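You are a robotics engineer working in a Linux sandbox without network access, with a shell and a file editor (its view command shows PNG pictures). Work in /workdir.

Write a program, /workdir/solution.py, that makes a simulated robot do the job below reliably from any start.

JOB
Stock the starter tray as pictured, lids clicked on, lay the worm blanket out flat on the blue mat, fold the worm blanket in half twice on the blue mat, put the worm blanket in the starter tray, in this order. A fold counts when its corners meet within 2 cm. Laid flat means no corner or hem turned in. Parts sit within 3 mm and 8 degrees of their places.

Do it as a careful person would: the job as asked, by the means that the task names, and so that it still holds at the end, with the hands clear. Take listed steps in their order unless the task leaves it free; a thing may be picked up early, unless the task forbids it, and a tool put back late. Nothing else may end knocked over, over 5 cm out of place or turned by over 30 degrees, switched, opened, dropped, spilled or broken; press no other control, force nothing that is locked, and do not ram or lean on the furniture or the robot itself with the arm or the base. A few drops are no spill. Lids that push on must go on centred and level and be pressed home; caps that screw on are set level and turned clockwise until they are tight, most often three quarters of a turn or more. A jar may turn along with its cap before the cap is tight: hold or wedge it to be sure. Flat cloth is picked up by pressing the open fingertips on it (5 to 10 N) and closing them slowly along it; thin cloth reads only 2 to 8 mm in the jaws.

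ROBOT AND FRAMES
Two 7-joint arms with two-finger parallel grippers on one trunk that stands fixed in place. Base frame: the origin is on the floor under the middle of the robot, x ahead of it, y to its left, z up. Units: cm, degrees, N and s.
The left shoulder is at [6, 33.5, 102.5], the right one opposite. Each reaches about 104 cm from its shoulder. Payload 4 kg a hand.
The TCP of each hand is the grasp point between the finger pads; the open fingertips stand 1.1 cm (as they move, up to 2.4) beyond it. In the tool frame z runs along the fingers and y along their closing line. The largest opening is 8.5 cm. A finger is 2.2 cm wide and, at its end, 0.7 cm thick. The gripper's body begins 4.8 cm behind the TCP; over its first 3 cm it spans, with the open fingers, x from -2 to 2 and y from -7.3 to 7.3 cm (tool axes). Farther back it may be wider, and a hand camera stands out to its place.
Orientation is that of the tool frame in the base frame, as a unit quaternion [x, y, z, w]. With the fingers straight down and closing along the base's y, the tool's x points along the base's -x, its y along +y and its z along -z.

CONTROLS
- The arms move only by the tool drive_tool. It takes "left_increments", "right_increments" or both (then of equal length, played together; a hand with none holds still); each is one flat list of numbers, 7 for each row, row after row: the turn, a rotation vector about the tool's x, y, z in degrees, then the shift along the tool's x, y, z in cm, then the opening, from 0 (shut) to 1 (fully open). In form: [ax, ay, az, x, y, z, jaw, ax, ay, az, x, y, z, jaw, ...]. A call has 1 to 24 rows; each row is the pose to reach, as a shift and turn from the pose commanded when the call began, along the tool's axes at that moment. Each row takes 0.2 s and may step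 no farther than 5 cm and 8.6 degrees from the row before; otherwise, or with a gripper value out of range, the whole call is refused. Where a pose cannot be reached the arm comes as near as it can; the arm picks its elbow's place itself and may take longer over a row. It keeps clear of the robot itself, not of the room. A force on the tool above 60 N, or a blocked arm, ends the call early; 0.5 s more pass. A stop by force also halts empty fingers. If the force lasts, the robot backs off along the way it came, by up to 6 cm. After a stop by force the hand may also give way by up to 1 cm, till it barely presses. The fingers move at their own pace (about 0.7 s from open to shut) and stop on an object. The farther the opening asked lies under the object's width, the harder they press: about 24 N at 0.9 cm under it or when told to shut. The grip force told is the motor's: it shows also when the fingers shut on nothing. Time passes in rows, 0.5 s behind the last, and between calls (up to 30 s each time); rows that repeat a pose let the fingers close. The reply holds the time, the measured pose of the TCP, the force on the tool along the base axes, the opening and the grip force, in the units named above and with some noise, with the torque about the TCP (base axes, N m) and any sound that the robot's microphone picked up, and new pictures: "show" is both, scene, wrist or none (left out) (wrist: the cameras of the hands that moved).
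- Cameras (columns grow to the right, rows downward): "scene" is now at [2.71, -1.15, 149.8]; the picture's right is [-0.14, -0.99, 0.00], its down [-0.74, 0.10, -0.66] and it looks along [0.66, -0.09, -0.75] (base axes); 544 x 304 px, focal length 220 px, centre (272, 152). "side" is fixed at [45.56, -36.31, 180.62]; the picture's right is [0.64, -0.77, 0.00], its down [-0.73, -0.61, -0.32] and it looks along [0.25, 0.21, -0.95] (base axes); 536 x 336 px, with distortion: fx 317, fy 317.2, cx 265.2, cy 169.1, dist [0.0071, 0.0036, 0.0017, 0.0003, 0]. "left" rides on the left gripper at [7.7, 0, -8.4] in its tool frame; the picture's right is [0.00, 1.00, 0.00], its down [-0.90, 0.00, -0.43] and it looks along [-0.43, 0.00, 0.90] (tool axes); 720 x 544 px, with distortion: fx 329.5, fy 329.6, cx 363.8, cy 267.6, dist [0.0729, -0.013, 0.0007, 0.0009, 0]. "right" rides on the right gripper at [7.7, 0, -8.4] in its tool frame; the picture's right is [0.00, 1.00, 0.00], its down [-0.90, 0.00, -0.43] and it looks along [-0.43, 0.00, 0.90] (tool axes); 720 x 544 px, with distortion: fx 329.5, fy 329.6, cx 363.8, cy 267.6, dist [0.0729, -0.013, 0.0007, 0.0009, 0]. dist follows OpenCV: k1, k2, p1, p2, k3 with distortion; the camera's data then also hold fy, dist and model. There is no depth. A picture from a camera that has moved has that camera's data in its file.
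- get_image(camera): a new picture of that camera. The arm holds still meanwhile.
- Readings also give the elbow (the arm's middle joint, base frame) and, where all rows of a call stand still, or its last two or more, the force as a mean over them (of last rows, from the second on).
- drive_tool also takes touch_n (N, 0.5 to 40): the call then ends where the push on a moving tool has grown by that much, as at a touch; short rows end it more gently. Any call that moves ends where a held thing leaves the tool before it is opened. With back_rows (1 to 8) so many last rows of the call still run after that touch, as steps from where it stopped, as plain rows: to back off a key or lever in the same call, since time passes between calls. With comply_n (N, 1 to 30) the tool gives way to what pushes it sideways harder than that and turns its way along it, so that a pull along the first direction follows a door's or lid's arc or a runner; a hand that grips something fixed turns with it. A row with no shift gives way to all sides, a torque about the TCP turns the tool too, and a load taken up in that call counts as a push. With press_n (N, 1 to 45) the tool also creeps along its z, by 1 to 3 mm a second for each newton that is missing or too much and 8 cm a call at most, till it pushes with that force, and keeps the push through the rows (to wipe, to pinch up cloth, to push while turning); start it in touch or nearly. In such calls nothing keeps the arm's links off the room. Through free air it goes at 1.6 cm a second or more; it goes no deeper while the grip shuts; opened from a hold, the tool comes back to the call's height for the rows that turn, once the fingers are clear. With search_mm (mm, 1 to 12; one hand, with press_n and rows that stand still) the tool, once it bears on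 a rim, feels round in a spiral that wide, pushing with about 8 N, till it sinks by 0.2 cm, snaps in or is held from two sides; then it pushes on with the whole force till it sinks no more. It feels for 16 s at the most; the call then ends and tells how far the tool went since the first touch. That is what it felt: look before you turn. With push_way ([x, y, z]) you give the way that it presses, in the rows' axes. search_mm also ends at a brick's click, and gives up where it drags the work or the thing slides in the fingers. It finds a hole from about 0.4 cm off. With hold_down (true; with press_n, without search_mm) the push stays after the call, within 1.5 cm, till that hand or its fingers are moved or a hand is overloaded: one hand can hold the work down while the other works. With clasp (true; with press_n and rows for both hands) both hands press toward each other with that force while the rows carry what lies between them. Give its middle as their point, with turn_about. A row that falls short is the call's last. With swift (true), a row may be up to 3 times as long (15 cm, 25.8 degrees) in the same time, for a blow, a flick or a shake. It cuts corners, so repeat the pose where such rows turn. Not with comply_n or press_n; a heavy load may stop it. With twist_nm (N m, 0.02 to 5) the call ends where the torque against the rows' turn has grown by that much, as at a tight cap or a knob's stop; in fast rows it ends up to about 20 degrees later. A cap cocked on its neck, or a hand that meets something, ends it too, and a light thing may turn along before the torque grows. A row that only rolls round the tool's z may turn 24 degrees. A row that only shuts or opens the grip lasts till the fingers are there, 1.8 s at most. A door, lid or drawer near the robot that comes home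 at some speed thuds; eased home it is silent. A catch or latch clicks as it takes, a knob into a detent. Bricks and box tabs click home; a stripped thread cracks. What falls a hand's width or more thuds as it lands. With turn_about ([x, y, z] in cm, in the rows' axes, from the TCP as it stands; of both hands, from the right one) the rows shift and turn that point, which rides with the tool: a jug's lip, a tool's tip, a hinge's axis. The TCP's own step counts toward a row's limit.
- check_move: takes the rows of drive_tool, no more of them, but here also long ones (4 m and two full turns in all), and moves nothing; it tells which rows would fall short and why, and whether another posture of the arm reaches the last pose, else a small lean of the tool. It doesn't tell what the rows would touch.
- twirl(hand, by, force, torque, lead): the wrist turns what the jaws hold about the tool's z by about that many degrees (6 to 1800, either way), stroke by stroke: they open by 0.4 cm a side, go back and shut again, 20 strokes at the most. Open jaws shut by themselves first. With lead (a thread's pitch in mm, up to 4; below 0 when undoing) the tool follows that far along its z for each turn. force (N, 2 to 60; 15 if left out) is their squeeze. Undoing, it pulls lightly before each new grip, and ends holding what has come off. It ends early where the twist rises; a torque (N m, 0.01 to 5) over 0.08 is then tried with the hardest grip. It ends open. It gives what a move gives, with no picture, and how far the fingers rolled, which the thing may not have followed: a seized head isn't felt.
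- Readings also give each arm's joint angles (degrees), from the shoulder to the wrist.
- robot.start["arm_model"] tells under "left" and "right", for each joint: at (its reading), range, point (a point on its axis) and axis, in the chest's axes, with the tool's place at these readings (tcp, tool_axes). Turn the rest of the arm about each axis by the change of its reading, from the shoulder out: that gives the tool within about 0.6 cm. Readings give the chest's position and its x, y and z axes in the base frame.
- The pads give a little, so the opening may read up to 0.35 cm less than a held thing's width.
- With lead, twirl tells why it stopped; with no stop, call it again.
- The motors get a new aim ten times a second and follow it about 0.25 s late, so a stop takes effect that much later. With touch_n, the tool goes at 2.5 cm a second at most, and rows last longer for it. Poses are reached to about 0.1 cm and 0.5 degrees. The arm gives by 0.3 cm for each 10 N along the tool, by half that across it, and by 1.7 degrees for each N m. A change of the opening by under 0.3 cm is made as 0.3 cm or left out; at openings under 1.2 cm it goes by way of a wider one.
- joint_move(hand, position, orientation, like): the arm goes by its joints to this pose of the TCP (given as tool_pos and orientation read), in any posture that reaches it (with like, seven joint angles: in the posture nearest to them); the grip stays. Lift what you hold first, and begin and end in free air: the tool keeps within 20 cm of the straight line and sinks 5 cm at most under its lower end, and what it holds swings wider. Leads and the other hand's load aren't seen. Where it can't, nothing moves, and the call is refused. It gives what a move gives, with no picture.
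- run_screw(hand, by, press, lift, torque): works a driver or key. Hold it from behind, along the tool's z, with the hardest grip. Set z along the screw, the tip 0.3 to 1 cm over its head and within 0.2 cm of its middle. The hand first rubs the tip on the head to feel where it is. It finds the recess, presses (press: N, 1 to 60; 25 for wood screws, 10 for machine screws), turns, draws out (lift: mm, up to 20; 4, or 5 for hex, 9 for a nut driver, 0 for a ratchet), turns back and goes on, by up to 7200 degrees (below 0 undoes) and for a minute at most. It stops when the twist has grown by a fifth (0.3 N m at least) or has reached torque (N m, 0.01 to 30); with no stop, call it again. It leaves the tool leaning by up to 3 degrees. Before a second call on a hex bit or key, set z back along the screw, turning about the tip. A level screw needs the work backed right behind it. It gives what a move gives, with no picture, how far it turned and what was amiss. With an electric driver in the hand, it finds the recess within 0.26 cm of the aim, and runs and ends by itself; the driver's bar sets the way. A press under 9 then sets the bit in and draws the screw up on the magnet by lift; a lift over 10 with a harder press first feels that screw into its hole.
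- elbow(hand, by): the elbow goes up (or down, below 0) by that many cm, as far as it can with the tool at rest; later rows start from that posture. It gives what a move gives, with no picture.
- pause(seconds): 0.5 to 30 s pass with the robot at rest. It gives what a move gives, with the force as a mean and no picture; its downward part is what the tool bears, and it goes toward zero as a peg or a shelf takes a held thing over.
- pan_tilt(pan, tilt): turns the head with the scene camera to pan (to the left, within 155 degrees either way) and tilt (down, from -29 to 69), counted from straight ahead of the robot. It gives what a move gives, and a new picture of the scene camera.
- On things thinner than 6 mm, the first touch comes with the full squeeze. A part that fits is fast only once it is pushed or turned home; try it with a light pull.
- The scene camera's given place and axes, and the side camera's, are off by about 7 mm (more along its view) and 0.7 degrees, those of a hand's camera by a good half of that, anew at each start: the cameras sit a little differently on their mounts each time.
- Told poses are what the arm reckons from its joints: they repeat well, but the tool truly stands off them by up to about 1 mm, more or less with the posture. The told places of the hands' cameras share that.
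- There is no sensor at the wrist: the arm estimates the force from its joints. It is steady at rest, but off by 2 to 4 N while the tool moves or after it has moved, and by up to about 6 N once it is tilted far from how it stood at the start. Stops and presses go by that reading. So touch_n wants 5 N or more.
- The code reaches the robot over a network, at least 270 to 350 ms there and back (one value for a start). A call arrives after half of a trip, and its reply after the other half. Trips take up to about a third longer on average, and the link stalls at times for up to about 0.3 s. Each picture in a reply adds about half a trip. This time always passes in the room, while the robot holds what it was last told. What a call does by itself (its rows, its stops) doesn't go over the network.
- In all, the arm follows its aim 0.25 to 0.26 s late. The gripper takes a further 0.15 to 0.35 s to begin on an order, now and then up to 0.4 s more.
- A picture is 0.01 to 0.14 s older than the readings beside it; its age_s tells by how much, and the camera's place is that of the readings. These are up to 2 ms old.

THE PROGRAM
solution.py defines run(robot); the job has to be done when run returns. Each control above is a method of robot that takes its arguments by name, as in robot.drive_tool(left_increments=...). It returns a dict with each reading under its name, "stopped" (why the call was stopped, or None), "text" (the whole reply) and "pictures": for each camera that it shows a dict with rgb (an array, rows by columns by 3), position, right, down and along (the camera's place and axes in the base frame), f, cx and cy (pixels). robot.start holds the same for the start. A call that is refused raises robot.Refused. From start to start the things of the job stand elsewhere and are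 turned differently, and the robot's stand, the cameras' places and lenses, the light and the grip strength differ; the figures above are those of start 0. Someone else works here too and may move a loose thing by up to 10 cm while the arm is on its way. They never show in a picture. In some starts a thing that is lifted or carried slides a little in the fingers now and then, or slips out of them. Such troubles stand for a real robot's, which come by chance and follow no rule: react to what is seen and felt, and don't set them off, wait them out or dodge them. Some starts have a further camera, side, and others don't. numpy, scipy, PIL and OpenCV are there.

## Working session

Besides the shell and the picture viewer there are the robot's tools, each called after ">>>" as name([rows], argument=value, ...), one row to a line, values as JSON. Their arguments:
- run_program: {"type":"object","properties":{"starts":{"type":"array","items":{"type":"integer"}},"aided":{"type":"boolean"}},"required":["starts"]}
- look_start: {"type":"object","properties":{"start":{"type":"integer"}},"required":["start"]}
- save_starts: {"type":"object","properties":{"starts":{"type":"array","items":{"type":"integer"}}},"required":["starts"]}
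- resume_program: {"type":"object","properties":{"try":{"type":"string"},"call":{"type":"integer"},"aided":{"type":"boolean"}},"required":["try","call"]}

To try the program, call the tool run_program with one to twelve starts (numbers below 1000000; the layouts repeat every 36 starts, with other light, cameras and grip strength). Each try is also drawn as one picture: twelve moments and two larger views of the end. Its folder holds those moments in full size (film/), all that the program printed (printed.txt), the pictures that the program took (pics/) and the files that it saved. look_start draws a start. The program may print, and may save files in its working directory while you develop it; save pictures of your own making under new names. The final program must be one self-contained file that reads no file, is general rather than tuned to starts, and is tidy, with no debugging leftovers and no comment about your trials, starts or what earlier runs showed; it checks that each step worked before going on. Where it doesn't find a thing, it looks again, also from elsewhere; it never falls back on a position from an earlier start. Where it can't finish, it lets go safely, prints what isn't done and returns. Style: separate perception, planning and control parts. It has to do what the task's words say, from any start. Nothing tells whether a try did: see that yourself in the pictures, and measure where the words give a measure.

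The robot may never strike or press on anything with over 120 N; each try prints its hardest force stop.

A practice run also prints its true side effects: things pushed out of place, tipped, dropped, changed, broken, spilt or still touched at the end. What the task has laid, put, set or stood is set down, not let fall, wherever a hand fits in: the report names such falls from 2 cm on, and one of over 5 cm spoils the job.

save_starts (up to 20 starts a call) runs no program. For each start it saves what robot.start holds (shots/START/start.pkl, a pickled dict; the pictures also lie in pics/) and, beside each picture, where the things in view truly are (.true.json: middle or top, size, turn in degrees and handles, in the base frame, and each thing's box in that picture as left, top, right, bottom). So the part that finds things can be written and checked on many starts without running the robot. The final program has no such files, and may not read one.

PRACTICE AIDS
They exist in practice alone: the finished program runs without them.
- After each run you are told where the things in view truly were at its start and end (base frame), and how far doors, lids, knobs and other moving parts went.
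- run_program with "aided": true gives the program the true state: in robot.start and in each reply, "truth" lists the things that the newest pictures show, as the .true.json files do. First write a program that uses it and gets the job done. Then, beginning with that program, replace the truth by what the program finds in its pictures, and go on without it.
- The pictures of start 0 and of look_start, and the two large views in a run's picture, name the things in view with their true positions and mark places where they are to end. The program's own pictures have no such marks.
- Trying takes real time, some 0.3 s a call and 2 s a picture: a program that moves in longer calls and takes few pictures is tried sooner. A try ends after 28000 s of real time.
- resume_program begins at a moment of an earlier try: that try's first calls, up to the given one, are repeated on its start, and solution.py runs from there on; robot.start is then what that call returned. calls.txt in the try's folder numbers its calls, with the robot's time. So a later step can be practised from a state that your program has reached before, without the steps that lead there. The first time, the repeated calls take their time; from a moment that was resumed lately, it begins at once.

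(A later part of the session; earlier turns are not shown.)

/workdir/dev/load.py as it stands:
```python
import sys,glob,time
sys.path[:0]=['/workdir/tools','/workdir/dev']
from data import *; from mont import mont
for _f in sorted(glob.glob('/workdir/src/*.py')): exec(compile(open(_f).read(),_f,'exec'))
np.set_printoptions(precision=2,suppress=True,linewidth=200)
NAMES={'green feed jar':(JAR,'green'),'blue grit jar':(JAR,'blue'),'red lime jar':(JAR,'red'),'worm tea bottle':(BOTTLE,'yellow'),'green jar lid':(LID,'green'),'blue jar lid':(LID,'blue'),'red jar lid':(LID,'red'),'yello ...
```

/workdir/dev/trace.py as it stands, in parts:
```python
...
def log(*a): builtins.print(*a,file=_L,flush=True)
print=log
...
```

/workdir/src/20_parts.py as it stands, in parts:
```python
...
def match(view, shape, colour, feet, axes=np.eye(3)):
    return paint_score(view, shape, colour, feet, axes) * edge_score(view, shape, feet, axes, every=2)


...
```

```bash
cd /workdir; cat > tools/packlog.py <<'E'
import sys,re
run=sys.argv[1]
for s in sys.argv[2].split(','):
    L=open(f'/workdir/runs/{run}_start{s}/log.txt').read().split('\n'); on=False; print('==',s)
    for l in L:
        if l.startswith('@ '+(sys.argv[3] if len(sys.argv)>3 else 'PACK')): on=True
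        if l.startswith(('@ OPEN_UP','done')) or (len(sys.argv)>4 and l.startswith('@ '+sys.argv[4])): on=False
        if not on: continue
        if l.startswith('TRUE'):
            m=re.match(r'TRUE (\w+) (\[.*\]) open .* dist (.*)',l)
            if m: c=eval(m.group(2)); print('  ',m.group(1)[:10].ljust(10),' '.join('%.1f,%.1f,%.1f'%(p[0],p[1],p[2]-74.3) for p in c),'max %.1f'%max(eval(m.group(3))) if max(eval(m.group(3)))<15 else m.group(3))
        elif l.startswith('@ SEEN'): print('     ',re.sub(r'cover \S+ ','',l[2:])[:150])
        elif l.startswith(('@ STROKE','@ gap','trouble','@ PACK','@ held','@ FOLD','@ breadth')): print('     ',l[:120])
E
python tools/packlog.py 030 36,37,38,39,41,42
```

```text
== 36
      @ PACK t1063 call 452
   survey     71.4,13.8,0.1 72.8,13.2,0.0 71.4,14.2,0.6 72.3,13.2,0.8 max 1.8
      SEEN t1074 len [14.2, 18.5, 13.4, 18.8] skew 0.7 gap [1.3, 0.7, 0.3, 0.2, 0.1, 0.7, 0.0, 0.3] mis [18.7, 13.9, 1.0] at [65.9, 4.6] 0
      @ gap 1.27 [0.7 1.2]
      @ STROKE t1074 call 458 dressing l[71.6 11.9]by[0.7 1.2]
   survey     71.4,13.8,0.0 72.8,13.3,0.0 71.4,14.4,0.3 73.1,13.9,0.6 max 1.8
      SEEN t1086 len [13.7, 18.4, 13.8, 18.9] skew 0.9 gap [0.6, 0.4, 0.1, 0.3, 0.1, 0.4, 0.1, 0.0] mis [18.8, 13.6, 0.6] at [66.1, 4.6] -0
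      @ gap 0.29 [-0.   0.4]
      @ held l[61.4 13.5 74.8] w0.28 r[61.3 -3.2 74.8] w0.31
   pinched    71.4,13.8,0.0 73.1,13.2,0.0 71.7,14.5,0.2 73.3,13.8,0.9 max 2.1
   laid       83.7,-17.8,0.2 83.8,-17.5,0.4 83.3,-17.9,0.6 84.5,-18.9,0.5 max 1.6
   survey_bay 83.7,-17.8,0.2 83.8,-17.5,0.4 83.4,-18.0,0.6 84.5,-18.9,0.8 max 1.6
      SEEN t1127 len [15.8, 20.4, 15.9, 17.8] skew 1.1 gap [0.6, 2.7, 0.0, 0.3, 0.1, 2.4, 1.3, 0.2] mis [19.4, 11.5, 3.2] at [76.4, -27.7] -0
      @ gap 0.93 [0.5 0.9]
      trouble: the blanket does not lie as it should
   survey     83.7,-17.8,0.2 83.8,-17.5,0.4 83.4,-18.0,0.6 84.5,-18.9,0.8 max 1.6
      SEEN t1141 none
   survey_bay 83.7,-17.8,0.2 83.8,-17.5,0.4 83.4,-18.0,0.6 84.5,-18.9,0.8 max 1.6
      SEEN t1145 len [15.8, 20.8, 16.0, 17.8] skew 1.3 gap [0.7, 2.7, 0.0, 0.2, 0.2, 2.4, 1.5, 0.2] mis [19.4, 11.5, 3.2] at [76.3, -27.9] -0
== 37
      @ PACK t925 call 410
   survey     70.8,15.0,0.0 72.0,15.1,0.1 72.7,15.1,0.9 71.3,14.5,1.0 max 2.1
      SEEN t937 len [14.6, 18.5, 14.3, 18.6] skew 0.7 gap [0.2, 1.6, 0.3, 0.7, 0.1, 0.2, 0.2, 0.4] mis [18.7, 13.0, 1.5] at [65.7, 5.9] 1
      @ gap 1.29 [1.3 0.4]
      @ STROKE t937 call 416 dressing l[70.3 13.8]by[1.3 0.4]
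   survey     70.8,15.0,0.0 72.1,15.1,0.0 73.6,15.3,0.5 72.4,14.7,0.7 max 2.9
      SEEN t951 len [14.7, 18.7, 13.9, 18.6] skew 0.3 gap [0.1, 1.2, 0.1, 0.2, 0.1, 0.1, 0.1, 0.1] mis [18.6, 13.4, 1.1] at [66.4, 6.0] 0
      @ gap 0.94 [0.9 0.4]
      @ held l[61.8 13.8 74.8] w0.37 r[61.8 -2.3 74.8] w0.51
   pinched    70.8,15.0,0.0 72.2,15.0,0.0 73.6,15.2,0.5 72.3,14.6,0.7 max 2.9
   laid       81.8,-18.0,0.2 84.6,-17.5,0.6 84.9,-17.1,1.1 82.6,-17.1,1.9 max 3.4
   survey_bay 81.8,-18.0,0.2 84.5,-17.6,0.9 84.8,-17.2,1.5 82.5,-17.1,2.0 max 3.4
      SEEN t993 len [16.4, 18.3, 16.0, 18.7] skew 0.2 gap [0.2, 1.6, 0.0, 0.1, 0.0, 1.7, 0.4, 0.1] mis [18.9, 11.3, 2.5] at [76.5, -26.7] -1
      @ gap 3.96 [-2.5  0. ]
      @ STROKE t993 call 437 dressing r[ 71.4 -32.9]by[-2.5  0. ]
   survey_bay 81.8,-18.0,0.2 84.4,-17.9,0.9 84.5,-18.0,1.6 82.0,-18.0,1.8 max 3.0
      SEEN t1004 len [14.9, 18.4, 14.9, 18.3] skew 0.5 gap [0.1, 1.1, 0.1, 0.5, 0.1, 0.4, 0.3, 0.1] mis [18.9, 12.4, 1.2] at [76.2, -26.6] -3
      @ gap 2.13 [ 2.2 -0.2]
      @ STROKE t1004 call 443 dressing r[ 81.2 -18.6]by[ 2.2 -0.2]
   survey_bay 82.3,-17.6,0.2 84.7,-17.8,0.2 85.7,-18.3,0.7 84.0,-17.9,1.1 max 3.5
      SEEN t1017 len [17.0, 18.7, 14.9, 18.3] skew 0.6 gap [0.3, 2.3, 0.0, 0.2, 0.1, 1.6, 0.5, 0.1] mis [18.9, 12.4, 3.1] at [76.2, -27.0] -7
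      @ gap 1.65 [ 1.7 -0. ]
      @ STROKE t1017 call 449 dressing r[ 82.6 -19. ]by[ 1.7 -0. ]
   survey_bay 82.5,-17.5,0.2 85.1,-17.7,0.2 87.0,-18.2,0.9 85.6,-17.9,1.2 max 4.6
      SEEN t1030 len [18.6, 18.9, 16.4, 18.1] skew 0.3 gap [0.4, 3.5, 0.0, 0.0, 0.1, 2.9, 0.7, 0.1] mis [19.1, 10.9, 4.7] at [77.3, -27.2] -6
      trouble: the blanket does not lie as it should
   survey     82.5,-17.5,0.2 85.1,-17.7,0.2 87.0,-18.2,0.9 85.6,-17.9,1.2 max 4.6
      SEEN t1044 none
   survey_bay 82.5,-17.5,0.2 85.1,-17.7,0.2 87.0,-18.2,0.9 85.6,-17.9,1.2 max 4.6
      SEEN t1048 len [18.6, 20.5, 16.4, 18.4] skew 0.6 gap [0.4, 3.5, 0.0, 0.0, 0.1, 2.9, 3.3, 0.1] mis [18.8, 10.9, 4.7] at [77.1, -27.4] -6
== 38
      @ PACK t1128 call 462
   survey     70.6,15.8,0.0 72.9,15.1,1.0 70.9,16.6,1.1 70.5,15.5,1.0 max 2.6
      SEEN t1140 len [15.4, 18.4, 13.9, 19.0] skew 0.5 gap [1.5, 1.7, 0.3, 0.4, 0.1, 1.1, 0.1, 0.2] mis [18.8, 13.4, 1.8] at [66.3, 7.0] 0
      @ gap 3.13 [3.2 0.7]
      @ STROKE t1140 call 468 dressing l[69.8 15. ]by[3.2 0.7]
   survey     70.6,15.8,0.0 73.0,15.5,0.5 72.2,16.8,0.6 73.6,15.9,0.9 max 3.1
      SEEN t1154 len [14.0, 18.5, 14.1, 19.0] skew 0.8 gap [0.4, 0.3, 0.3, 1.0, 0.1, 0.2, 0.4, 0.1] mis [18.7, 13.3, 1.0] at [67.4, 7.1] 2
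      @ gap 0.29 [-0.   0.4]
      @ held l[62.1 14.8 74.8] w0.48 r[62.6 -1.5 75. ] w0.51
   pinched    70.6,15.8,0.0 73.4,15.5,0.5 72.9,16.7,0.6 73.9,15.7,0.8 max 3.4
   laid       84.3,-18.4,0.2 85.1,-18.0,0.6 85.5,-17.6,1.4 85.1,-18.1,1.9 max 1.9
   survey_bay 84.2,-18.4,0.2 85.0,-18.0,0.6 85.4,-17.6,1.4 85.0,-18.1,1.9 max 1.9
      SEEN t1193 len [16.9, 18.7, 16.6, 19.0] skew 0.9 gap [0.0, 3.2, 0.0, 0.6, 0.1, 3.2, 0.6, 0.2] mis [18.5, 10.7, 3.2] at [77.6, -27.7] -2
      @ gap 5.03 [-2.5  0.1]
      @ STROKE t1193 call 489 dressing r[ 71.9 -34. ]by[-2.5  0.1]
   survey_bay 84.1,-18.7,0.2 84.6,-20.1,1.6 84.8,-19.8,2.2 84.4,-20.4,2.3 max 2.7
      SEEN t1205 len [13.7, 18.3, 14.7, 19.0] skew 0.7 gap [0.4, 0.6, 0.6, 0.7, 0.1, 0.6, 0.1, 0.1] mis [18.9, 13.6, 0.8] at [77.1, -27.9] -9
      @ gap 1.05 [ 0.3 -1.1]
== 39
      @ PACK t1100 call 459
   survey     70.6,14.7,0.0 71.9,13.9,0.0 72.2,13.0,1.1 71.5,12.8,1.3 max 2.6
      SEEN t1111 len [14.6, 19.2, 13.6, 19.9] skew 1.1 gap [0.8, 1.2, 0.6, 1.7, 0.2, 0.1, 0.1, 0.5] mis [18.0, 13.7, 1.8] at [65.2, 4.7] 1
      @ gap 1.76 [0.6 1.8]
      @ STROKE t1111 call 465 dressing l[70.6 11.6]by[0.6 1.8]
   survey     70.6,14.8,0.0 72.0,14.6,0.0 72.4,13.4,0.6 71.9,14.2,1.2 max 2.4
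      SEEN t1123 len [14.5, 19.1, 13.6, 19.5] skew 0.3 gap [0.5, 0.9, 0.6, 0.7, 0.1, 0.1, 0.1, 0.2] mis [18.1, 13.7, 1.0] at [65.4, 5.0] 1
      @ gap 0.64 [0.5 0.5]
      @ held l[60.2 13.2 75. ] w0.2 r[61.5 -3.  75.4] w0.36
   pinched    70.7,14.7,0.0 72.4,14.3,0.0 72.8,13.0,0.5 71.5,13.5,1.2 max 2.7
   laid       82.6,-21.6,0.2 85.5,-24.7,0.2 86.8,-26.7,0.6 83.2,-20.8,2.7 max 7.2
   survey_bay 82.6,-21.6,0.2 85.5,-24.7,0.2 86.8,-26.8,0.7 83.2,-20.9,2.1 max 7.1
      SEEN t1165 len [18.5, 19.7, 17.7, 17.6] skew 0.2 gap [4.4, 3.2, 0.0, 3.2, 0.5, 2.6, 2.0, 5.8] mis [19.6, 9.6, 6.5] at [76.5, -28.9] 0
      trouble: the blanket does not lie as it should
   survey     82.6,-21.6,0.2 85.5,-24.7,0.2 86.8,-26.8,0.7 83.2,-20.9,2.1 max 7.1
      SEEN t1177 none
   survey_bay 82.6,-21.6,0.2 85.5,-24.7,0.2 86.8,-26.8,0.7 83.2,-20.9,2.1 max 7.1
      SEEN t1182 len [18.4, 20.2, 17.8, 17.4] skew 0.1 gap [4.4, 3.2, 0.0, 3.1, 0.5, 2.6, 2.2, 5.7] mis [19.8, 9.5, 6.4] at [76.4, -28.9] 0
== 41
      @ PACK t1101 call 482
   survey     69.4,16.0,0.0 72.2,14.1,0.3 72.1,14.0,0.5 71.5,13.7,0.8 max 3.4
      SEEN t1113 len [13.9, 17.8, 13.3, 20.9] skew 1.8 gap [2.4, 0.2, 0.8, 0.4, 1.2, 0.2, 0.1, 0.2] mis [19.4, 14.0, 2.4] at [65.5, 5.3] 0
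      @ gap 2.93 [-0.6  3. ]
      @ STROKE t1113 call 488 dressing l[71.8 12.4]by[-0.6  3. ]
   survey     69.3,16.2,0.0 72.0,14.3,0.1 71.2,16.9,0.2 69.4,16.8,0.7 max 3.7
      SEEN t1127 len [14.2, 18.8, 13.5, 17.9] skew 0.7 gap [0.2, 1.1, 0.9, 0.1, 0.1, 0.2, 0.3, 0.1] mis [19.3, 13.8, 1.2] at [65.9, 6.5] 12
      @ gap 0.22 [-0.5 -0.1]
      @ held l[59.7 14.2 74.8] w0.2 r[63.  -1.7 74.9] w0.43
   pinched    69.3,16.3,0.0 72.2,14.3,0.1 71.4,16.7,0.0 69.7,16.6,0.9 max 3.5
   laid       84.0,-19.5,0.3 84.0,-24.5,0.2 84.4,-24.1,0.4 84.3,-19.1,0.2 max 5.4
   survey_bay 84.1,-19.5,0.3 84.0,-24.5,0.2 84.4,-24.1,0.4 84.3,-19.1,0.2 max 5.4
      SEEN t1171 len [15.4, 19.4, 16.4, 19.0] skew 0.3 gap [1.3, 3.3, 0.0, 0.8, 0.6, 2.9, 1.9, 0.5] mis [18.2, 11.9, 3.3] at [76.3, -28.9] -0
      @ gap 4.60 [-2.5  0. ]
      @ STROKE t1171 call 509 dressing r[ 71.2 -34.9]by[-2.5  0. ]
   survey_bay 84.0,-19.7,0.4 83.9,-24.5,0.2 84.4,-24.3,0.5 84.3,-20.8,1.0 max 4.8
      SEEN t1184 len [14.9, 17.9, 17.8, 21.7] skew 5.1 gap [1.4, 3.6, 0.0, 4.2, 1.1, 2.9, 0.2, 2.2] mis [19.3, 12.4, 3.9] at [76.2, -29.0] -9
      @ gap 3.65 [ 3.7 -0. ]
      @ STROKE t1184 call 515 dressing r[ 81.  -39.3]by[ 3.7 -0. ]
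   survey_bay 84.0,-19.7,0.4 84.0,-24.5,0.2 84.4,-24.3,0.5 84.4,-20.8,1.0 max 4.8
      SEEN t1198 len [14.8, 17.9, 17.9, 21.8] skew 4.9 gap [1.5, 3.5, 0.0, 4.3, 1.2, 2.9, 0.2, 2.3] mis [19.3, 12.5, 4.0] at [76.3, -29.0] -8
      @ gap 3.65 [ 3.7 -0. ]
      @ STROKE t1198 call 521 dressing r[ 81.2 -39.3]by[ 3.7 -0. ]
   survey_bay 84.0,-19.7,0.4 84.0,-24.5,0.2 84.5,-24.3,0.5 84.4,-20.8,1.0 max 4.8
      SEEN t1212 len [18.4, 18.0, 14.6, 21.0] skew 0.2 gap [3.7, 3.5, 0.0, 1.0, 1.1, 2.9, 0.3, 2.3] mis [19.2, 12.7, 4.5] at [76.3, -28.9] -10
      trouble: the blanket does not lie as it should
   survey     84.0,-19.7,0.4 84.0,-24.5,0.2 84.5,-24.3,0.5 84.4,-20.8,1.0 max 4.8
      SEEN t1226 none
   survey_bay 84.0,-19.7,0.4 84.0,-24.5,0.2 84.5,-24.3,0.5 84.4,-20.8,1.0 max 4.8
      SEEN t1231 len [14.9, 19.0, 17.4, 20.8] skew 3.3 gap [1.5, 3.6, 0.0, 3.6, 1.2, 2.9, 1.1, 2.3] mis [18.2, 12.4, 3.8] at [76.2, -29.1] -7
== 42
      @ PACK t652 call 302
   survey     70.7,14.2,0.0 71.1,14.6,0.0 71.8,14.9,0.7 71.3,13.9,1.3 max 1.5
      SEEN t664 len [13.7, 18.4, 14.0, 18.9] skew 0.4 gap [0.1, 0.3, 0.2, 0.2, 0.0, 0.1, 0.0, 0.1] mis [18.8, 13.6, 0.4] at [65.0, 5.4] 2
      @ gap 1.01 [-0.   1.1]
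      @ held l[60.4 14.3 75. ] w0.47 r[60.9 -2.8 75. ] w0.29
   pinched    70.8,14.2,0.0 71.6,14.5,0.0 72.5,14.7,0.7 72.1,13.7,1.4 max 2.0
   laid       83.8,-17.9,0.2 84.6,-17.9,0.2 84.6,-17.5,0.4 84.6,-18.2,1.8 max 1.8
   survey_bay 83.6,-17.8,0.2 84.3,-17.9,0.2 84.4,-17.6,0.5 84.3,-18.3,1.9 max 1.9
      SEEN t706 len [16.1, 18.8, 16.3, 18.4] skew 0.0 gap [0.4, 2.7, 0.0, 0.0, 0.0, 2.6, 0.9, 0.1] mis [18.8, 11.2, 2.7] at [76.4, -27.6] -0
      @ gap 4.53 [-2.5  0. ]
      @ STROKE t706 call 323 dressing r[ 71.3 -33.5]by[-2.5  0. ]
   survey_bay 83.5,-18.2,0.2 84.2,-18.5,0.2 84.5,-19.1,1.0 83.6,-20.1,1.7 max 2.4
      SEEN t717 len [15.9, 18.1, 14.8, 19.3] skew 1.7 gap [0.5, 2.2, 0.0, 1.1, 0.0, 1.6, 0.1, 0.1] mis [19.1, 12.5, 2.5] at [76.3, -27.3] -5
      @ gap 3.67 [-2.5  0. ]
      @ STROKE t717 call 329 dressing r[ 71.2 -20.7]by[-2.5  0. ]
   survey_bay 81.5,-17.4,0.2 82.2,-17.6,0.2 82.5,-18.1,1.1 80.8,-18.6,1.5 max 2.2
      SEEN t729 len [13.9, 18.3, 14.4, 18.9] skew 0.7 gap [0.4, 0.5, 0.5, 0.7, 0.0, 0.2, 0.1, 0.2] mis [18.9, 13.4, 0.9] at [75.5, -26.8] -0
      @ gap 1.81 [ 1.9 -0. ]
      @ STROKE t729 call 335 dressing r[ 79.8 -35.3]by[ 1.9 -0. ]
   survey_bay 81.6,-17.4,0.2 82.3,-17.6,0.2 83.0,-18.0,0.8 81.7,-18.3,1.4 max 1.6
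      SEEN t741 len [14.1, 18.5, 14.5, 18.9] skew 0.0 gap [0.5, 0.6, 0.9, 0.1, 0.0, 0.3, 0.1, 0.1] mis [18.7, 13.2, 1.0] at [75.7, -26.9] -0
      @ gap 1.20 [1.2 0.5]
```

```bash
cd /workdir; python tools/packlog.py 030 43,44,45,46; grep -h "VAR.*PACK" runs/030_start*/log.txt | tr '\n' ' '
```

```text
== 43
      @ PACK t1225 call 460
   survey     70.8,14.2,0.0 72.0,13.8,0.0 72.3,14.5,0.8 72.3,13.4,0.6 max 1.8
      SEEN t1236 len [14.0, 19.2, 13.2, 18.4] skew 0.1 gap [0.2, 0.6, 1.0, 0.7, 0.2, 0.5, 0.1, 0.0] mis [18.8, 14.1, 1.0] at [65.4, 5.2] 1
      @ gap 0.80 [0.  0.9]
      @ held l[60.4 13.5 75. ] w0.55 r[61.5 -2.7 75. ] w0.32
   pinched    70.8,14.2,0.0 71.8,13.4,0.0 72.0,14.1,0.9 71.9,13.0,0.6 max 1.7
   laid       84.4,-17.8,0.2 84.9,-17.7,0.3 84.3,-18.6,1.0 84.3,-19.2,1.1 max 1.8
   survey_bay 84.4,-17.8,0.2 84.8,-17.7,0.3 84.3,-18.6,1.0 84.2,-19.2,1.0 max 1.8
      SEEN t1278 len [16.2, 19.5, 15.4, 18.2] skew 1.2 gap [0.3, 2.9, 0.0, 0.2, 0.0, 2.4, 1.6, 0.1] mis [19.0, 11.9, 2.9] at [76.4, -27.8] -1
      @ gap 1.17 [ 1.3 -0. ]
      trouble: the blanket does not lie as it should
   survey     84.4,-17.8,0.2 84.8,-17.7,0.3 84.3,-18.6,1.0 84.2,-19.2,1.0 max 1.8
      SEEN t1293 none
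   survey_bay 84.4,-17.8,0.2 84.8,-17.7,0.3 84.3,-18.6,1.0 84.2,-19.2,1.0 max 1.8
      SEEN t1298 len [16.2, 19.2, 15.4, 18.1] skew 0.8 gap [0.3, 2.9, 0.0, 0.2, 0.1, 2.4, 1.5, 0.1] mis [19.1, 11.9, 2.9] at [76.6, -27.6] -2
== 44
      @ PACK t733 call 338
   survey     73.2,12.9,0.0 73.1,12.2,1.2 70.5,15.0,0.0 72.3,13.7,0.5 max 4.0
      SEEN t746 len [14.3, 17.6, 13.8, 20.8] skew 1.9 gap [2.5, 0.3, 0.2, 1.1, 1.2, 0.7, 0.3, 0.2] mis [19.6, 13.5, 2.4] at [66.2, 4.6] -4
      @ gap 1.89 [ 2.  -0.1]
      @ STROKE t746 call 344 dressing l[71.2 14.3]by[ 2.  -0.1]
   survey     73.2,12.9,0.0 73.1,12.2,1.3 70.5,15.0,0.0 72.3,13.7,0.5 max 4.0
      SEEN t759 len [14.3, 17.6, 13.8, 20.8] skew 1.8 gap [2.5, 0.4, 0.1, 1.1, 1.3, 0.7, 0.2, 0.2] mis [19.6, 13.5, 2.4] at [66.2, 4.6] -4
      @ gap 1.49 [-0.2 -1.6]
      @ STROKE t759 call 350 dressing r[71.5 -2.8]by[-0.2 -1.6]
   survey     73.2,12.9,0.0 73.4,12.1,1.0 72.2,13.5,0.2 73.2,12.8,1.0 max 2.0
      SEEN t776 len [12.9, 18.5, 14.2, 18.9] skew 2.1 gap [1.1, 0.4, 0.8, 0.3, 0.0, 0.3, 0.1, 0.1] mis [18.7, 14.4, 1.1] at [66.2, 4.1] -7
      @ gap 0.27 [-0.6  0.1]
      @ held l[63.  12.8 74.8] w0.36 r[60.7 -3.5 75.2] w0.29
   pinched    73.2,12.9,0.0 73.1,12.0,1.2 72.1,13.3,0.5 72.5,12.6,1.5 max 1.8
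   laid       83.5,-17.6,0.2 83.4,-17.8,1.4 82.4,-16.2,0.3 82.3,-16.3,1.1 max 2.2
   survey_bay 83.5,-17.6,0.2 83.3,-17.8,1.5 82.3,-16.2,0.2 82.1,-16.3,1.0 max 2.3
      SEEN t815 len [16.3, 17.9, 16.2, 19.8] skew 1.2 gap [2.0, 2.5, 0.0, 0.4, 0.1, 2.6, 2.0, 0.6] mis [19.3, 11.1, 2.9] at [76.3, -27.6] -0
      @ gap 4.30 [-2.5  0. ]
      @ STROKE t815 call 373 dressing r[ 71.3 -33.3]by[-2.5  0. ]
   survey_bay 83.4,-17.7,0.2 83.4,-18.2,1.4 82.2,-16.6,0.3 81.6,-17.0,1.2 max 2.3
      SEEN t826 len [15.4, 17.8, 15.5, 19.5] skew 0.4 gap [1.4, 1.8, 0.0, 0.8, 0.1, 1.9, 0.0, 0.3] mis [19.4, 11.9, 1.9] at [76.3, -27.0] -0
      @ gap 1.81 [ 1.9 -0. ]
      @ STROKE t826 call 379 dressing r[ 81.  -17.7]by[ 1.9 -0. ]
   survey_bay 83.5,-17.7,0.2 83.7,-18.3,1.0 82.5,-16.6,0.2 82.6,-17.0,1.0 max 2.2
      SEEN t839 len [15.9, 18.0, 15.4, 19.5] skew 0.6 gap [1.6, 2.2, 0.0, 0.6, 0.1, 2.4, 0.0, 0.3] mis [19.2, 11.9, 2.4] at [76.4, -27.1] -0
      @ gap 1.25 [1.3 0.2]
      @ STROKE t839 call 385 dressing r[ 82. -18.]by[1.3 0.2]
   survey_bay 83.6,-17.7,0.2 83.9,-18.3,0.9 82.6,-16.6,0.2 82.7,-16.7,1.1 max 2.3
      SEEN t851 len [16.0, 18.2, 15.4, 19.4] skew 0.7 gap [1.7, 2.4, 0.0, 0.5, 0.1, 2.6, 0.1, 0.4] mis [19.0, 11.9, 2.6] at [76.3, -27.1] -0
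      @ gap 1.17 [ 1.3 -0. ]
      trouble: the blanket does not lie as it should
   survey     83.6,-17.7,0.2 83.9,-18.3,0.9 82.6,-16.6,0.2 82.7,-16.7,1.1 max 2.3
      SEEN t865 none
   survey_bay 83.6,-17.7,0.2 83.9,-18.3,0.9 82.6,-16.6,0.2 82.7,-16.7,1.1 max 2.3
      SEEN t873 len [16.0, 18.1, 15.5, 19.5] skew 0.6 gap [1.6, 2.5, 0.0, 0.6, 0.0, 2.6, 0.1, 0.4] mis [19.1, 11.8, 2.6] at [76.4, -27.2] -0
== 45
      @ PACK t604 call 285
   survey     71.7,15.4,0.7 72.5,14.5,0.1 71.8,14.7,0.2 71.0,14.5,0.0 max 1.5
      SEEN t615 len [13.5, 17.8, 13.8, 19.0] skew 0.0 gap [0.7, 0.2, 0.2, 0.5, 0.2, 0.5, 0.1, 0.3] mis [19.4, 13.8, 1.1] at [65.9, 5.6] -0
      @ gap 0.00 [ 0. -0.]
      @ held l[61.8 13.4 74.8] w0.36 r[61.2 -1.9 75. ] w0.48
   pinched    72.1,15.2,0.6 72.9,14.3,0.0 72.1,14.6,0.1 71.0,14.5,0.1 max 1.9
   laid       82.2,-16.6,0.9 83.3,-17.5,0.3 83.2,-17.1,0.2 81.7,-17.8,0.2 max 1.7
   survey_bay 82.0,-16.6,0.9 83.2,-17.4,0.3 83.1,-17.1,0.2 81.6,-17.7,0.2 max 1.6
      SEEN t656 len [15.0, 17.8, 15.6, 18.6] skew 0.4 gap [0.4, 1.8, 0.0, 0.3, 0.1, 2.2, 0.1, 0.1] mis [19.4, 12.3, 2.2] at [75.7, -27.5] 2
      @ gap 3.08 [-2.5 -0. ]
      @ STROKE t656 call 306 dressing r[ 71.1 -33.2]by[-2.5 -0. ]
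   survey_bay 81.7,-16.8,1.0 83.2,-17.5,0.4 83.1,-17.1,0.2 81.6,-17.7,0.2 max 1.8
      SEEN t667 len [15.1, 17.8, 15.0, 18.6] skew 0.5 gap [0.3, 1.5, 0.0, 0.1, 0.1, 1.7, 0.1, 0.1] mis [19.4, 12.3, 1.8] at [75.6, -27.2] 0
      @ gap 1.17 [1.3 0. ]
      @ PACK t1238 call 533
   survey     72.0,12.5,0.1 71.1,12.6,0.0 71.8,14.1,0.9 72.0,13.7,1.1 max 1.9
      SEEN t1250 len [13.6, 17.7, 14.4, 20.4] skew 1.1 gap [0.8, 0.1, 0.0, 1.9, 0.1, 0.6, 1.4, 0.1] mis [19.5, 13.7, 1.9] at [65.3, 4.6] -4
      @ gap 2.05 [0.9 2. ]
      @ STROKE t1250 call 539 dressing l[70.7 11.3]by[0.9 2. ]
   survey     72.0,12.5,0.0 71.1,12.6,0.0 72.1,15.9,0.5 72.4,15.1,0.8 max 3.5
      SEEN t1263 len [13.7, 17.4, 16.6, 23.3] skew 2.3 gap [0.8, 0.0, 0.0, 4.7, 0.1, 0.9, 3.6, 0.1] mis [19.8, 13.6, 4.8] at [66.3, 5.1] 0
      trouble: the blanket does not lie as it should
   survey     72.0,12.5,0.0 71.1,12.6,0.0 72.1,15.9,0.5 72.4,15.1,0.8 max 3.5
      SEEN t1273 len [13.8, 17.5, 16.6, 23.2] skew 2.0 gap [0.9, 0.0, 0.0, 4.4, 0.1, 0.9, 3.5, 0.1] mis [19.7, 13.5, 4.7] at [66.4, 5.1] 1
== 46
      @ PACK t973 call 393
   survey     71.0,14.2,0.9 72.0,14.2,0.8 71.5,14.7,0.0 70.6,13.7,0.1 max 1.6
      SEEN t985 len [15.2, 18.1, 13.8, 19.2] skew 1.0 gap [0.7, 1.2, 0.4, 0.5, 0.1, 1.0, 0.2, 0.1] mis [19.1, 13.5, 1.4] at [65.0, 5.0] 0
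      @ gap 1.47 [1.5 0.5]
      @ STROKE t985 call 399 dressing l[69.6 12.9]by[1.5 0.5]
   survey     72.1,14.4,0.5 72.6,14.3,0.4 71.6,14.8,0.0 70.6,13.7,0.0 max 2.1
      SEEN t997 len [14.1, 18.4, 13.5, 19.0] skew 0.3 gap [0.6, 0.5, 0.1, 0.3, 0.2, 0.1, 0.2, 0.1] mis [18.8, 13.8, 0.6] at [65.5, 5.1] 0
      @ gap 0.61 [0.7 0. ]
      @ held l[60.7 13.7 74.7] w0.39 r[61.3 -2.9 75. ] w0.36
   pinched    72.0,14.4,0.5 72.5,14.3,0.4 71.6,14.8,0.0 70.7,13.7,0.0 max 1.9
   laid       84.4,-17.7,0.8 84.6,-17.6,0.7 84.2,-17.5,0.2 83.3,-18.2,0.2 max 1.5
   survey_bay 84.2,-17.8,0.9 84.5,-17.7,0.8 84.1,-17.6,0.2 83.1,-18.2,0.2 max 1.6
      SEEN t1039 len [16.2, 18.5, 15.9, 18.6] skew 0.3 gap [0.3, 2.6, 0.0, 0.0, 0.0, 2.4, 0.2, 0.1] mis [18.7, 11.4, 2.6] at [76.4, -27.5] -1
      @ gap 4.34 [-2.5  0. ]
      @ STROKE t1039 call 420 dressing r[ 71.2 -20.2]by[-2.5  0. ]
   survey_bay 82.1,-17.0,1.1 83.4,-17.5,1.0 83.4,-17.5,0.2 82.4,-18.1,0.2 max 1.7
      SEEN t1051 len [14.2, 18.4, 15.9, 18.6] skew 0.6 gap [0.3, 0.7, 0.1, 0.3, 0.0, 1.5, 0.0, 0.1] mis [18.8, 13.1, 2.0] at [76.0, -27.2] 2
      @ gap 3.72 [-2.5  0.2]
      @ STROKE t1051 call 426 dressing r[ 71.1 -32.7]by[-2.5  0.2]
   survey_bay 82.1,-17.0,1.1 83.4,-17.5,1.0 83.4,-17.5,0.2 82.5,-18.1,0.2 max 1.7
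      SEEN t1063 len [14.2, 18.5, 16.0, 18.6] skew 0.7 gap [0.3, 0.8, 0.2, 0.3, 0.0, 1.4, 0.1, 0.1] mis [18.7, 13.1, 2.1] at [76.0, -27.1] 0
      @ gap 1.41 [ 1.5 -0. ]
      @ STROKE t1063 call 432 dressing r[ 81.  -18.4]by[ 1.5 -0. ]
   survey_bay 83.2,-17.1,0.8 83.9,-17.5,0.9 83.5,-17.4,0.2 82.6,-18.1,0.2 max 1.6
      SEEN t1075 len [15.6, 18.5, 15.8, 18.5] skew 0.2 gap [0.3, 1.8, 0.0, 0.1, 0.0, 1.9, 0.1, 0.1] mis [18.7, 11.7, 2.0] at [76.2, -27.2] 1
      @ gap 0.61 [ 0.7 -0. ]
@ VAR {'PACK_INSET': 0.7} @ VAR {'PACK_INSET': 1.1} @ VAR {'PACK_INSET': 0.7} @ VAR {'PACK_INSET': 1.1} @ VAR {'PACK_INSET': 0.7} @ VAR {'PACK_INSET': 0.7} @ VAR {'PACK_INSET': 1.1} @ VAR {'PACK_INSET': 1.1} @ VAR {'PACK_INSET': 1.1} @ VAR {'PACK_INSET': 1.1} @ VAR {'PACK_INSET': 1.1} 
```

```bash
cd /workdir; python tools/show.py 030 36,37,38,41,42,43,44,45,46 "survey_bay" 0 3 0.62 100,620,40,480
```

```text
(no output)
```

View /workdir/v/a.png

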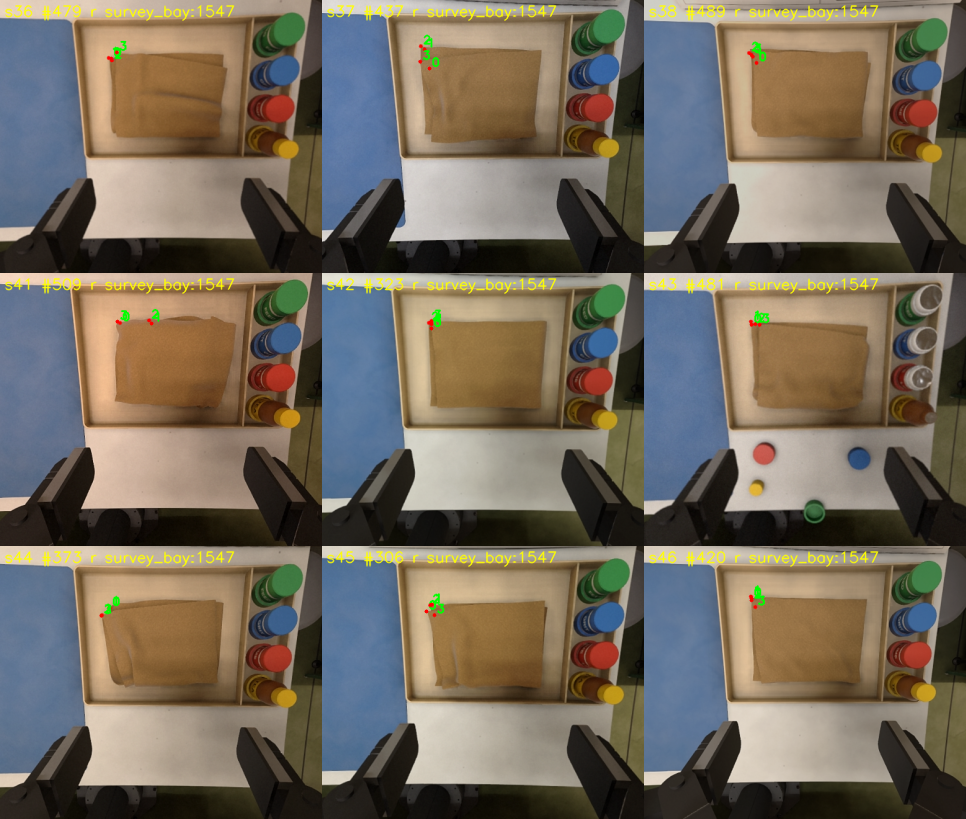

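```bash
cd /workdir; python tools/packlog.py 030 36,37,38,39,40,41 FOLD_ACROSS PACK | grep -v "pinched\|@ held" | sed -e 's/ true .*//' -e 's/mis \[.*\] at/at/' -e 's/ \[[0-9. ,]*\]$//'
```

```text
== 36
      @ FOLD_ACROSS t961 call 413
   survey     55.2,27.1,0.0 54.7,-10.4,0.1 82.3,-10.4,0.6 82.7,27.0,0.4
      SEEN t963 len [27.0, 37.2, 27.2, 37.2] skew 0.5 gap [0.1, 0.2, 0.1, 0.0, 0.1, 0.1, 0.1, 0.1] at [68.8, 8.3] -0
   laid       55.3,14.7,0.1 55.2,14.6,0.0 82.9,14.6,0.0 82.7,14.8,0.8
      @ FOLD_AGAIN t1000 call 427
   survey     55.3,14.6,0.1 55.2,14.5,0.0 82.9,14.5,0.0 82.7,14.6,0.8
      SEEN t1004 len [27.4, 18.6, 27.6, 18.7] skew 0.1 gap [0.3, 0.4, 0.0, 0.0, 0.1, 0.1, 0.1, 0.0] at [69.0, 5.3] -0
      @ gap 0.10 [-0.  -0.4]
      @ breadth 25.7
   laid       71.6,13.8,0.0 73.0,13.2,0.0 71.5,14.2,0.5 72.5,13.2,0.6 max 1.9
== 37
      @ FOLD_ACROSS t800 call 364
   survey     55.6,29.0,1.4 56.4,-8.1,0.0 83.8,-6.8,0.1 81.1,30.6,0.0
      SEEN t803 len [26.6, 37.2, 27.1, 37.1] skew 0.9 gap [0.2, 0.5, 0.1, 0.3, 0.2, 0.1, 0.3, 0.1] at [69.0, 11.3] 3
      trouble: stopped in row 6 (right hand): the held thing left the tool
   laid       56.3,14.5,2.1 55.8,14.7,0.6 83.4,14.4,0.4 82.4,14.8,0.8
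      @ FOLD_AGAIN t843 call 379
   survey     56.3,14.5,2.1 55.8,14.7,0.6 83.4,14.4,0.4 82.4,14.8,0.8
      SEEN t848 len [28.1, 18.7, 27.7, 18.4] skew 0.1 gap [0.3, 0.8, 0.0, 0.1, 0.2, 0.1, 0.1, 0.1] at [69.1, 5.7] -1
      @ gap 0.77 [ 0.9 -0. ]
      @ STROKE t848 call 382 dressing l[81.4 13.7]by[ 0.9 -0. ]
   survey     56.9,15.0,1.8 55.7,14.8,0.4 83.4,14.4,0.4 83.1,14.7,0.6
      SEEN t861 len [27.5, 18.6, 27.7, 18.7] skew 0.1 gap [0.1, 0.7, 0.0, 0.1, 0.1, 0.1, 0.1, 0.1] at [69.3, 5.8] -2
      @ gap 0.53 [-0.6  0. ]
      @ breadth 25.5
   laid       71.0,15.0,0.0 72.2,15.0,0.1 72.8,15.2,0.5 71.4,14.5,0.9 max 1.9
== 38
      @ FOLD_ACROSS t889 call 371
   survey     55.0,27.2,1.3 55.6,-8.5,1.5 82.3,-8.4,0.0 81.9,27.9,0.1
      SEEN t890 len [26.8, 38.2, 27.5, 36.2] skew 0.1 gap [0.3, 0.9, 0.6, 0.8, 0.5, 0.2, 0.1, 0.7] at [69.3, 9.8] 0
   laid       54.9,13.4,1.3 56.6,16.3,0.0 83.5,14.4,1.2 82.0,14.5,1.0
      @ FOLD_AGAIN t928 call 385
   survey     54.9,13.3,1.3 56.6,16.2,0.0 83.5,14.4,1.2 82.0,14.5,1.0
      SEEN t933 len [29.3, 19.7, 27.8, 18.3] skew 1.2 gap [0.4, 2.0, 0.0, 0.0, 0.1, 1.3, 0.4, 0.2] at [69.8, 6.2] -2
      @ gap 2.53
      @ STROKE t933 call 388 dressing l[56.5 13.5]by[0.1 2.6]
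   survey     55.0,15.6,1.1 56.6,16.4,0.0 83.5,14.4,1.2 82.0,14.5,0.8
      SEEN t946 len [28.9, 18.9, 27.8, 17.6] skew 0.8 gap [0.4, 0.9, 0.2, 0.3, 0.2, 0.1, 0.2, 0.2] at [69.8, 6.7] -3
      @ gap 2.13 [ 2.2 -0.2]
      @ STROKE t946 call 394 dressing l[81.5 13.6]by[ 2.2 -0.2]
   survey     56.9,16.6,1.2 56.7,16.4,0.0 84.0,14.4,0.4 84.2,14.3,0.8
      SEEN t959 len [27.5, 18.6, 27.6, 18.8] skew 0.6 gap [0.2, 0.3, 0.0, 0.1, 0.2, 0.1, 0.1, 0.1] at [70.4, 6.5] -6
      @ gap 0.31 [-0.1 -0.6]
      @ breadth 28.0
      trouble: the lower layer was not caught
      @ FOLD_AGAIN t1021 call 421
   survey     59.3,17.0,1.1 57.1,16.4,0.0 83.8,14.4,0.8 82.1,14.2,0.5
      SEEN t1024 len [27.1, 18.4, 27.7, 18.6] skew 0.5 gap [0.2, 0.5, 0.3, 0.1, 0.2, 0.1, 0.2, 0.1] at [70.5, 6.4] -7
      @ gap 0.80 [ 0.9 -0. ]
      @ STROKE t1024 call 423 dressing l[81.6 13.4]by[ 0.9 -0. ]
   survey     59.3,17.0,1.1 57.1,16.4,0.0 83.9,14.4,0.6 83.1,14.1,0.4
      SEEN t1037 len [27.1, 18.5, 27.7, 18.6] skew 0.5 gap [0.1, 0.5, 0.3, 0.1, 0.3, 0.1, 0.1, 0.1] at [70.5, 6.4] -7
      @ gap 0.81
      @ STROKE t1037 call 429 dressing l[82.4 13.2]by[0.9 0.1]
   survey     59.3,17.0,1.1 57.1,16.4,0.0 84.0,14.4,0.5 83.7,14.1,0.7
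      SEEN t1050 len [27.1, 18.4, 27.6, 18.6] skew 0.6 gap [0.1, 0.6, 0.3, 0.2, 0.3, 0.1, 0.2, 0.1] at [70.5, 6.5] -7
      @ gap 0.80 [-0.9  0.1]
      @ STROKE t1050 call 435 dressing l[60.7 15.8]by[-0.9  0.1]
   survey     58.6,16.9,1.2 56.9,16.4,0.0 84.0,14.4,0.5 83.7,14.1,0.7
      SEEN t1064 len [27.3, 18.5, 27.6, 18.6] skew 0.7 gap [0.1, 0.6, 0.2, 0.2, 0.2, 0.1, 0.2, 0.1] at [70.4, 6.5] -6
      @ gap 0.80 [-0.9  0.1]
      @ breadth 24.7
   laid       70.6,15.9,0.0 72.9,15.1,1.0 70.9,16.6,1.0 70.4,15.5,1.0 max 2.6
== 39
      @ FOLD_ACROSS t979 call 409
   survey     55.6,27.7,0.5 55.6,-8.4,0.0 82.0,-10.0,0.4 82.9,27.1,0.3
      SEEN t981 len [26.9, 37.4, 27.4, 36.9] skew 0.7 gap [0.2, 0.0, 1.0, 0.1, 0.1, 0.1, 0.5, 0.1] at [68.9, 8.7] -1
   laid       54.3,13.4,0.8 56.8,13.2,0.4 83.5,14.2,0.4 81.7,14.6,1.1
      @ FOLD_AGAIN t1018 call 423
   survey     54.3,13.4,0.7 56.9,13.2,0.4 83.5,14.0,0.4 81.7,14.5,1.1
      SEEN t1022 len [28.6, 18.6, 27.5, 18.6] skew 0.6 gap [0.5, 1.4, 0.7, 0.1, 0.8, 0.1, 0.1, 0.1] at [69.2, 5.2] 0
      @ gap 1.33
      @ STROKE t1022 call 426 dressing l[55.7 12.4]by[0.  1.4]
   survey     54.6,14.3,0.7 57.0,13.4,0.3 83.5,14.0,0.4 81.8,14.5,1.1
      SEEN t1034 len [28.4, 18.5, 27.4, 18.4] skew 0.3 gap [0.5, 0.5, 0.6, 0.2, 0.2, 0.1, 0.1, 0.1] at [69.1, 5.4] -1
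      @ gap 1.17 [ 1.3 -0. ]
      @ STROKE t1034 call 432 dressing l[81.1 13.3]by[ 1.3 -0. ]
   survey     55.3,14.6,0.8 57.0,13.4,0.2 83.5,14.0,0.3 83.0,14.4,0.8
      SEEN t1047 len [27.8, 18.4, 27.4, 18.7] skew 0.1 gap [0.3, 0.2, 0.4, 0.0, 0.1, 0.1, 0.1, 0.1] at [69.3, 5.3] -2
      @ gap 0.16 [-0.  -0.5]
      @ breadth 24.4
   laid       70.8,14.7,0.0 72.2,13.8,0.0 72.3,12.9,1.1 71.7,12.8,1.3 max 2.6
== 40
      @ FOLD_ACROSS t1242 call 526
   survey     81.4,29.9,0.5 84.7,-6.5,1.6 57.8,-9.4,0.7 54.7,26.5,1.3
      SEEN t1244 len [26.8, 37.3, 26.5, 36.9] skew 0.9 gap [0.0, 0.7, 0.0, 0.0, 0.2, 0.1, 0.1, 0.2] at [69.7, 10.4] 5
   laid       82.5,14.9,1.5 82.7,14.2,0.0 55.2,14.7,0.0 55.6,13.3,1.6
      @ FOLD_AGAIN t1280 call 540
   survey     82.5,14.9,1.6 82.7,14.1,0.0 55.2,14.6,0.0 55.6,13.2,1.6
      SEEN t1285 len [27.2, 18.5, 27.3, 18.4] skew 0.1 gap [0.4, 0.5, 0.0, 0.0, 0.2, 0.2, 0.2, 0.2] at [69.2, 5.8] 0
      @ gap 1.17 [-0.9  0.9]
      @ STROKE t1285 call 543 dressing l[57.6 13.1]by[-0.9  0.9]
   survey     81.8,16.1,0.7 82.9,14.2,0.0 55.2,14.6,0.0 54.9,13.5,1.8
      SEEN t1298 len [27.9, 18.4, 27.5, 18.4] skew 1.0 gap [0.9, 0.7, 0.0, 0.0, 0.4, 0.3, 0.3, 0.2] at [69.1, 6.5] 2
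      @ gap 1.39
      @ STROKE t1298 call 549 dressing l[80.2 15.3]by[1.5 0. ]
   survey     83.0,16.1,0.0 82.9,14.5,0.0 55.2,14.6,0.0 56.1,14.4,1.9
      SEEN t1311 len [27.1, 18.3, 27.3, 18.7] skew 0.7 gap [0.3, 0.9, 0.0, 0.0, 0.5, 0.1, 0.3, 0.1] at [69.4, 6.7] -0
      @ gap 0.80 [-0.9  0. ]
      @ STROKE t1311 call 555 dressing l[58.1 14.7]by[-0.9  0. ]
   survey     81.2,18.5,0.1 82.9,14.4,0.0 55.2,14.7,0.0 56.6,12.7,2.6
      SEEN t1322 len [28.2, 18.9, 27.4, 19.9] skew 1.4 gap [1.5, 2.0, 0.2, 0.0, 1.1, 0.1, 0.2, 1.5] at [69.2, 7.7] 3
      @ gap 4.17 [-1.9  3.8]
      @ STROKE t1322 call 561 dressing l[59.8 11.7]by[-1.9  3.8]
   survey     80.2,19.3,0.0 82.8,14.4,0.0 55.2,14.7,0.0 54.0,17.8,1.7
      SEEN t1335 len [30.3, 21.7, 27.9, 15.5] skew 1.4 gap [2.7, 1.6, 1.4, 0.1, 1.0, 0.5, 0.9, 2.7] at [67.7, 10.0] 1
      @ gap 3.17 [ 3.3 -0.1]
      @ STROKE t1335 call 567 dressing l[78.9 18.4]by[ 3.3 -0.1]
   survey     83.2,19.0,0.0 83.0,14.5,0.0 55.2,14.7,0.0 56.2,18.2,1.5
      SEEN t1349 len [27.4, 20.7, 27.3, 19.4] skew 0.5 gap [0.3, 1.3, 0.2, 0.1, 0.3, 0.4, 0.1, 0.6] at [69.3, 9.4] 1
      @ gap 4.19 [ 0.1 -2.5]
      @ STROKE t1349 call 573 dressing r[58.5  2.1]by[ 0.1 -2.5]
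   survey     81.9,19.1,0.1 82.9,14.5,0.0 55.2,14.7,0.0 55.1,16.1,1.3
      SEEN t1367 len [28.2, 19.2, 27.2, 20.0] skew 1.6 gap [1.2, 0.7, 0.0, 0.0, 0.5, 0.4, 0.2, 1.4] at [69.1, 8.6] 3
      @ gap 2.61 [ 0.1 -2.5]
      @ STROKE t1367 call 581 dressing r[81.3  2.6]by[ 0.1 -2.5]
      trouble: the corners of the fold would not meet
   survey     83.0,16.9,0.0 82.9,14.5,0.0 55.2,14.7,0.0 56.0,16.0,1.5
      SEEN t1391 len [27.4, 19.5, 27.2, 18.9] skew 0.0 gap [0.3, 1.1, 0.0, 0.0, 0.3, 0.8, 0.1, 0.1] at [69.3, 7.5] 0
== 41
      @ FOLD_ACROSS t959 call 425
   survey     55.3,27.7,0.9 55.0,-9.4,0.0 82.2,-8.9,0.7 82.0,27.7,0.0
      SEEN t961 len [27.2, 37.3, 27.4, 37.4] skew 0.0 gap [1.0, 0.1, 0.2, 0.8, 0.6, 0.1, 1.0, 0.8] at [68.6, 9.1] -0
   laid       55.7,13.8,1.6 55.5,14.3,0.1 82.8,12.8,1.2 82.1,14.2,1.8
      @ FOLD_AGAIN t996 call 439
   survey     55.9,13.5,1.8 55.6,14.2,0.3 82.9,12.8,1.2 82.1,14.2,1.7
      SEEN t1001 len [27.1, 18.6, 27.6, 18.7] skew 0.3 gap [0.5, 0.3, 0.0, 0.0, 0.5, 0.1, 0.0, 0.1] at [69.2, 4.8] 0
      @ gap 1.57
      @ STROKE t1001 call 442 dressing l[56.7 11.6]by[0.  1.7]
   survey     56.0,15.0,1.5 55.6,14.1,0.3 82.9,13.3,1.1 82.1,14.6,1.5
      SEEN t1014 len [27.2, 18.6, 27.5, 18.2] skew 1.0 gap [0.6, 0.6, 0.0, 0.2, 0.4, 0.1, 0.2, 0.1] at [69.2, 5.5] -1
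      @ gap 1.17
      @ STROKE t1014 call 448 dressing l[56.6 13.1]by[0.  1.3]
   survey     56.2,15.7,1.2 55.6,14.2,0.3 82.9,13.6,0.8 82.1,14.9,1.3
      SEEN t1026 len [27.2, 18.9, 27.5, 17.8] skew 1.1 gap [0.7, 0.6, 0.0, 0.2, 0.3, 0.1, 0.1, 0.1] at [69.2, 5.9] -1
      @ gap 1.09
      @ STROKE t1026 call 454 dressing l[56.7 13.8]by[0.  1.2]
   survey     56.4,16.1,1.2 55.6,14.2,0.5 82.9,13.9,0.3 82.1,15.2,0.8
      SEEN t1038 len [27.3, 19.0, 27.3, 17.7] skew 1.2 gap [0.8, 0.7, 0.2, 0.2, 0.2, 0.1, 0.1, 0.1] at [69.2, 6.1] -1
      @ gap 0.92 [-0.4  0.9]
      @ breadth 25.2
   laid       69.5,16.0,0.0 72.2,14.2,0.3 72.1,14.0,0.5 71.5,13.7,0.8 max 3.3
```

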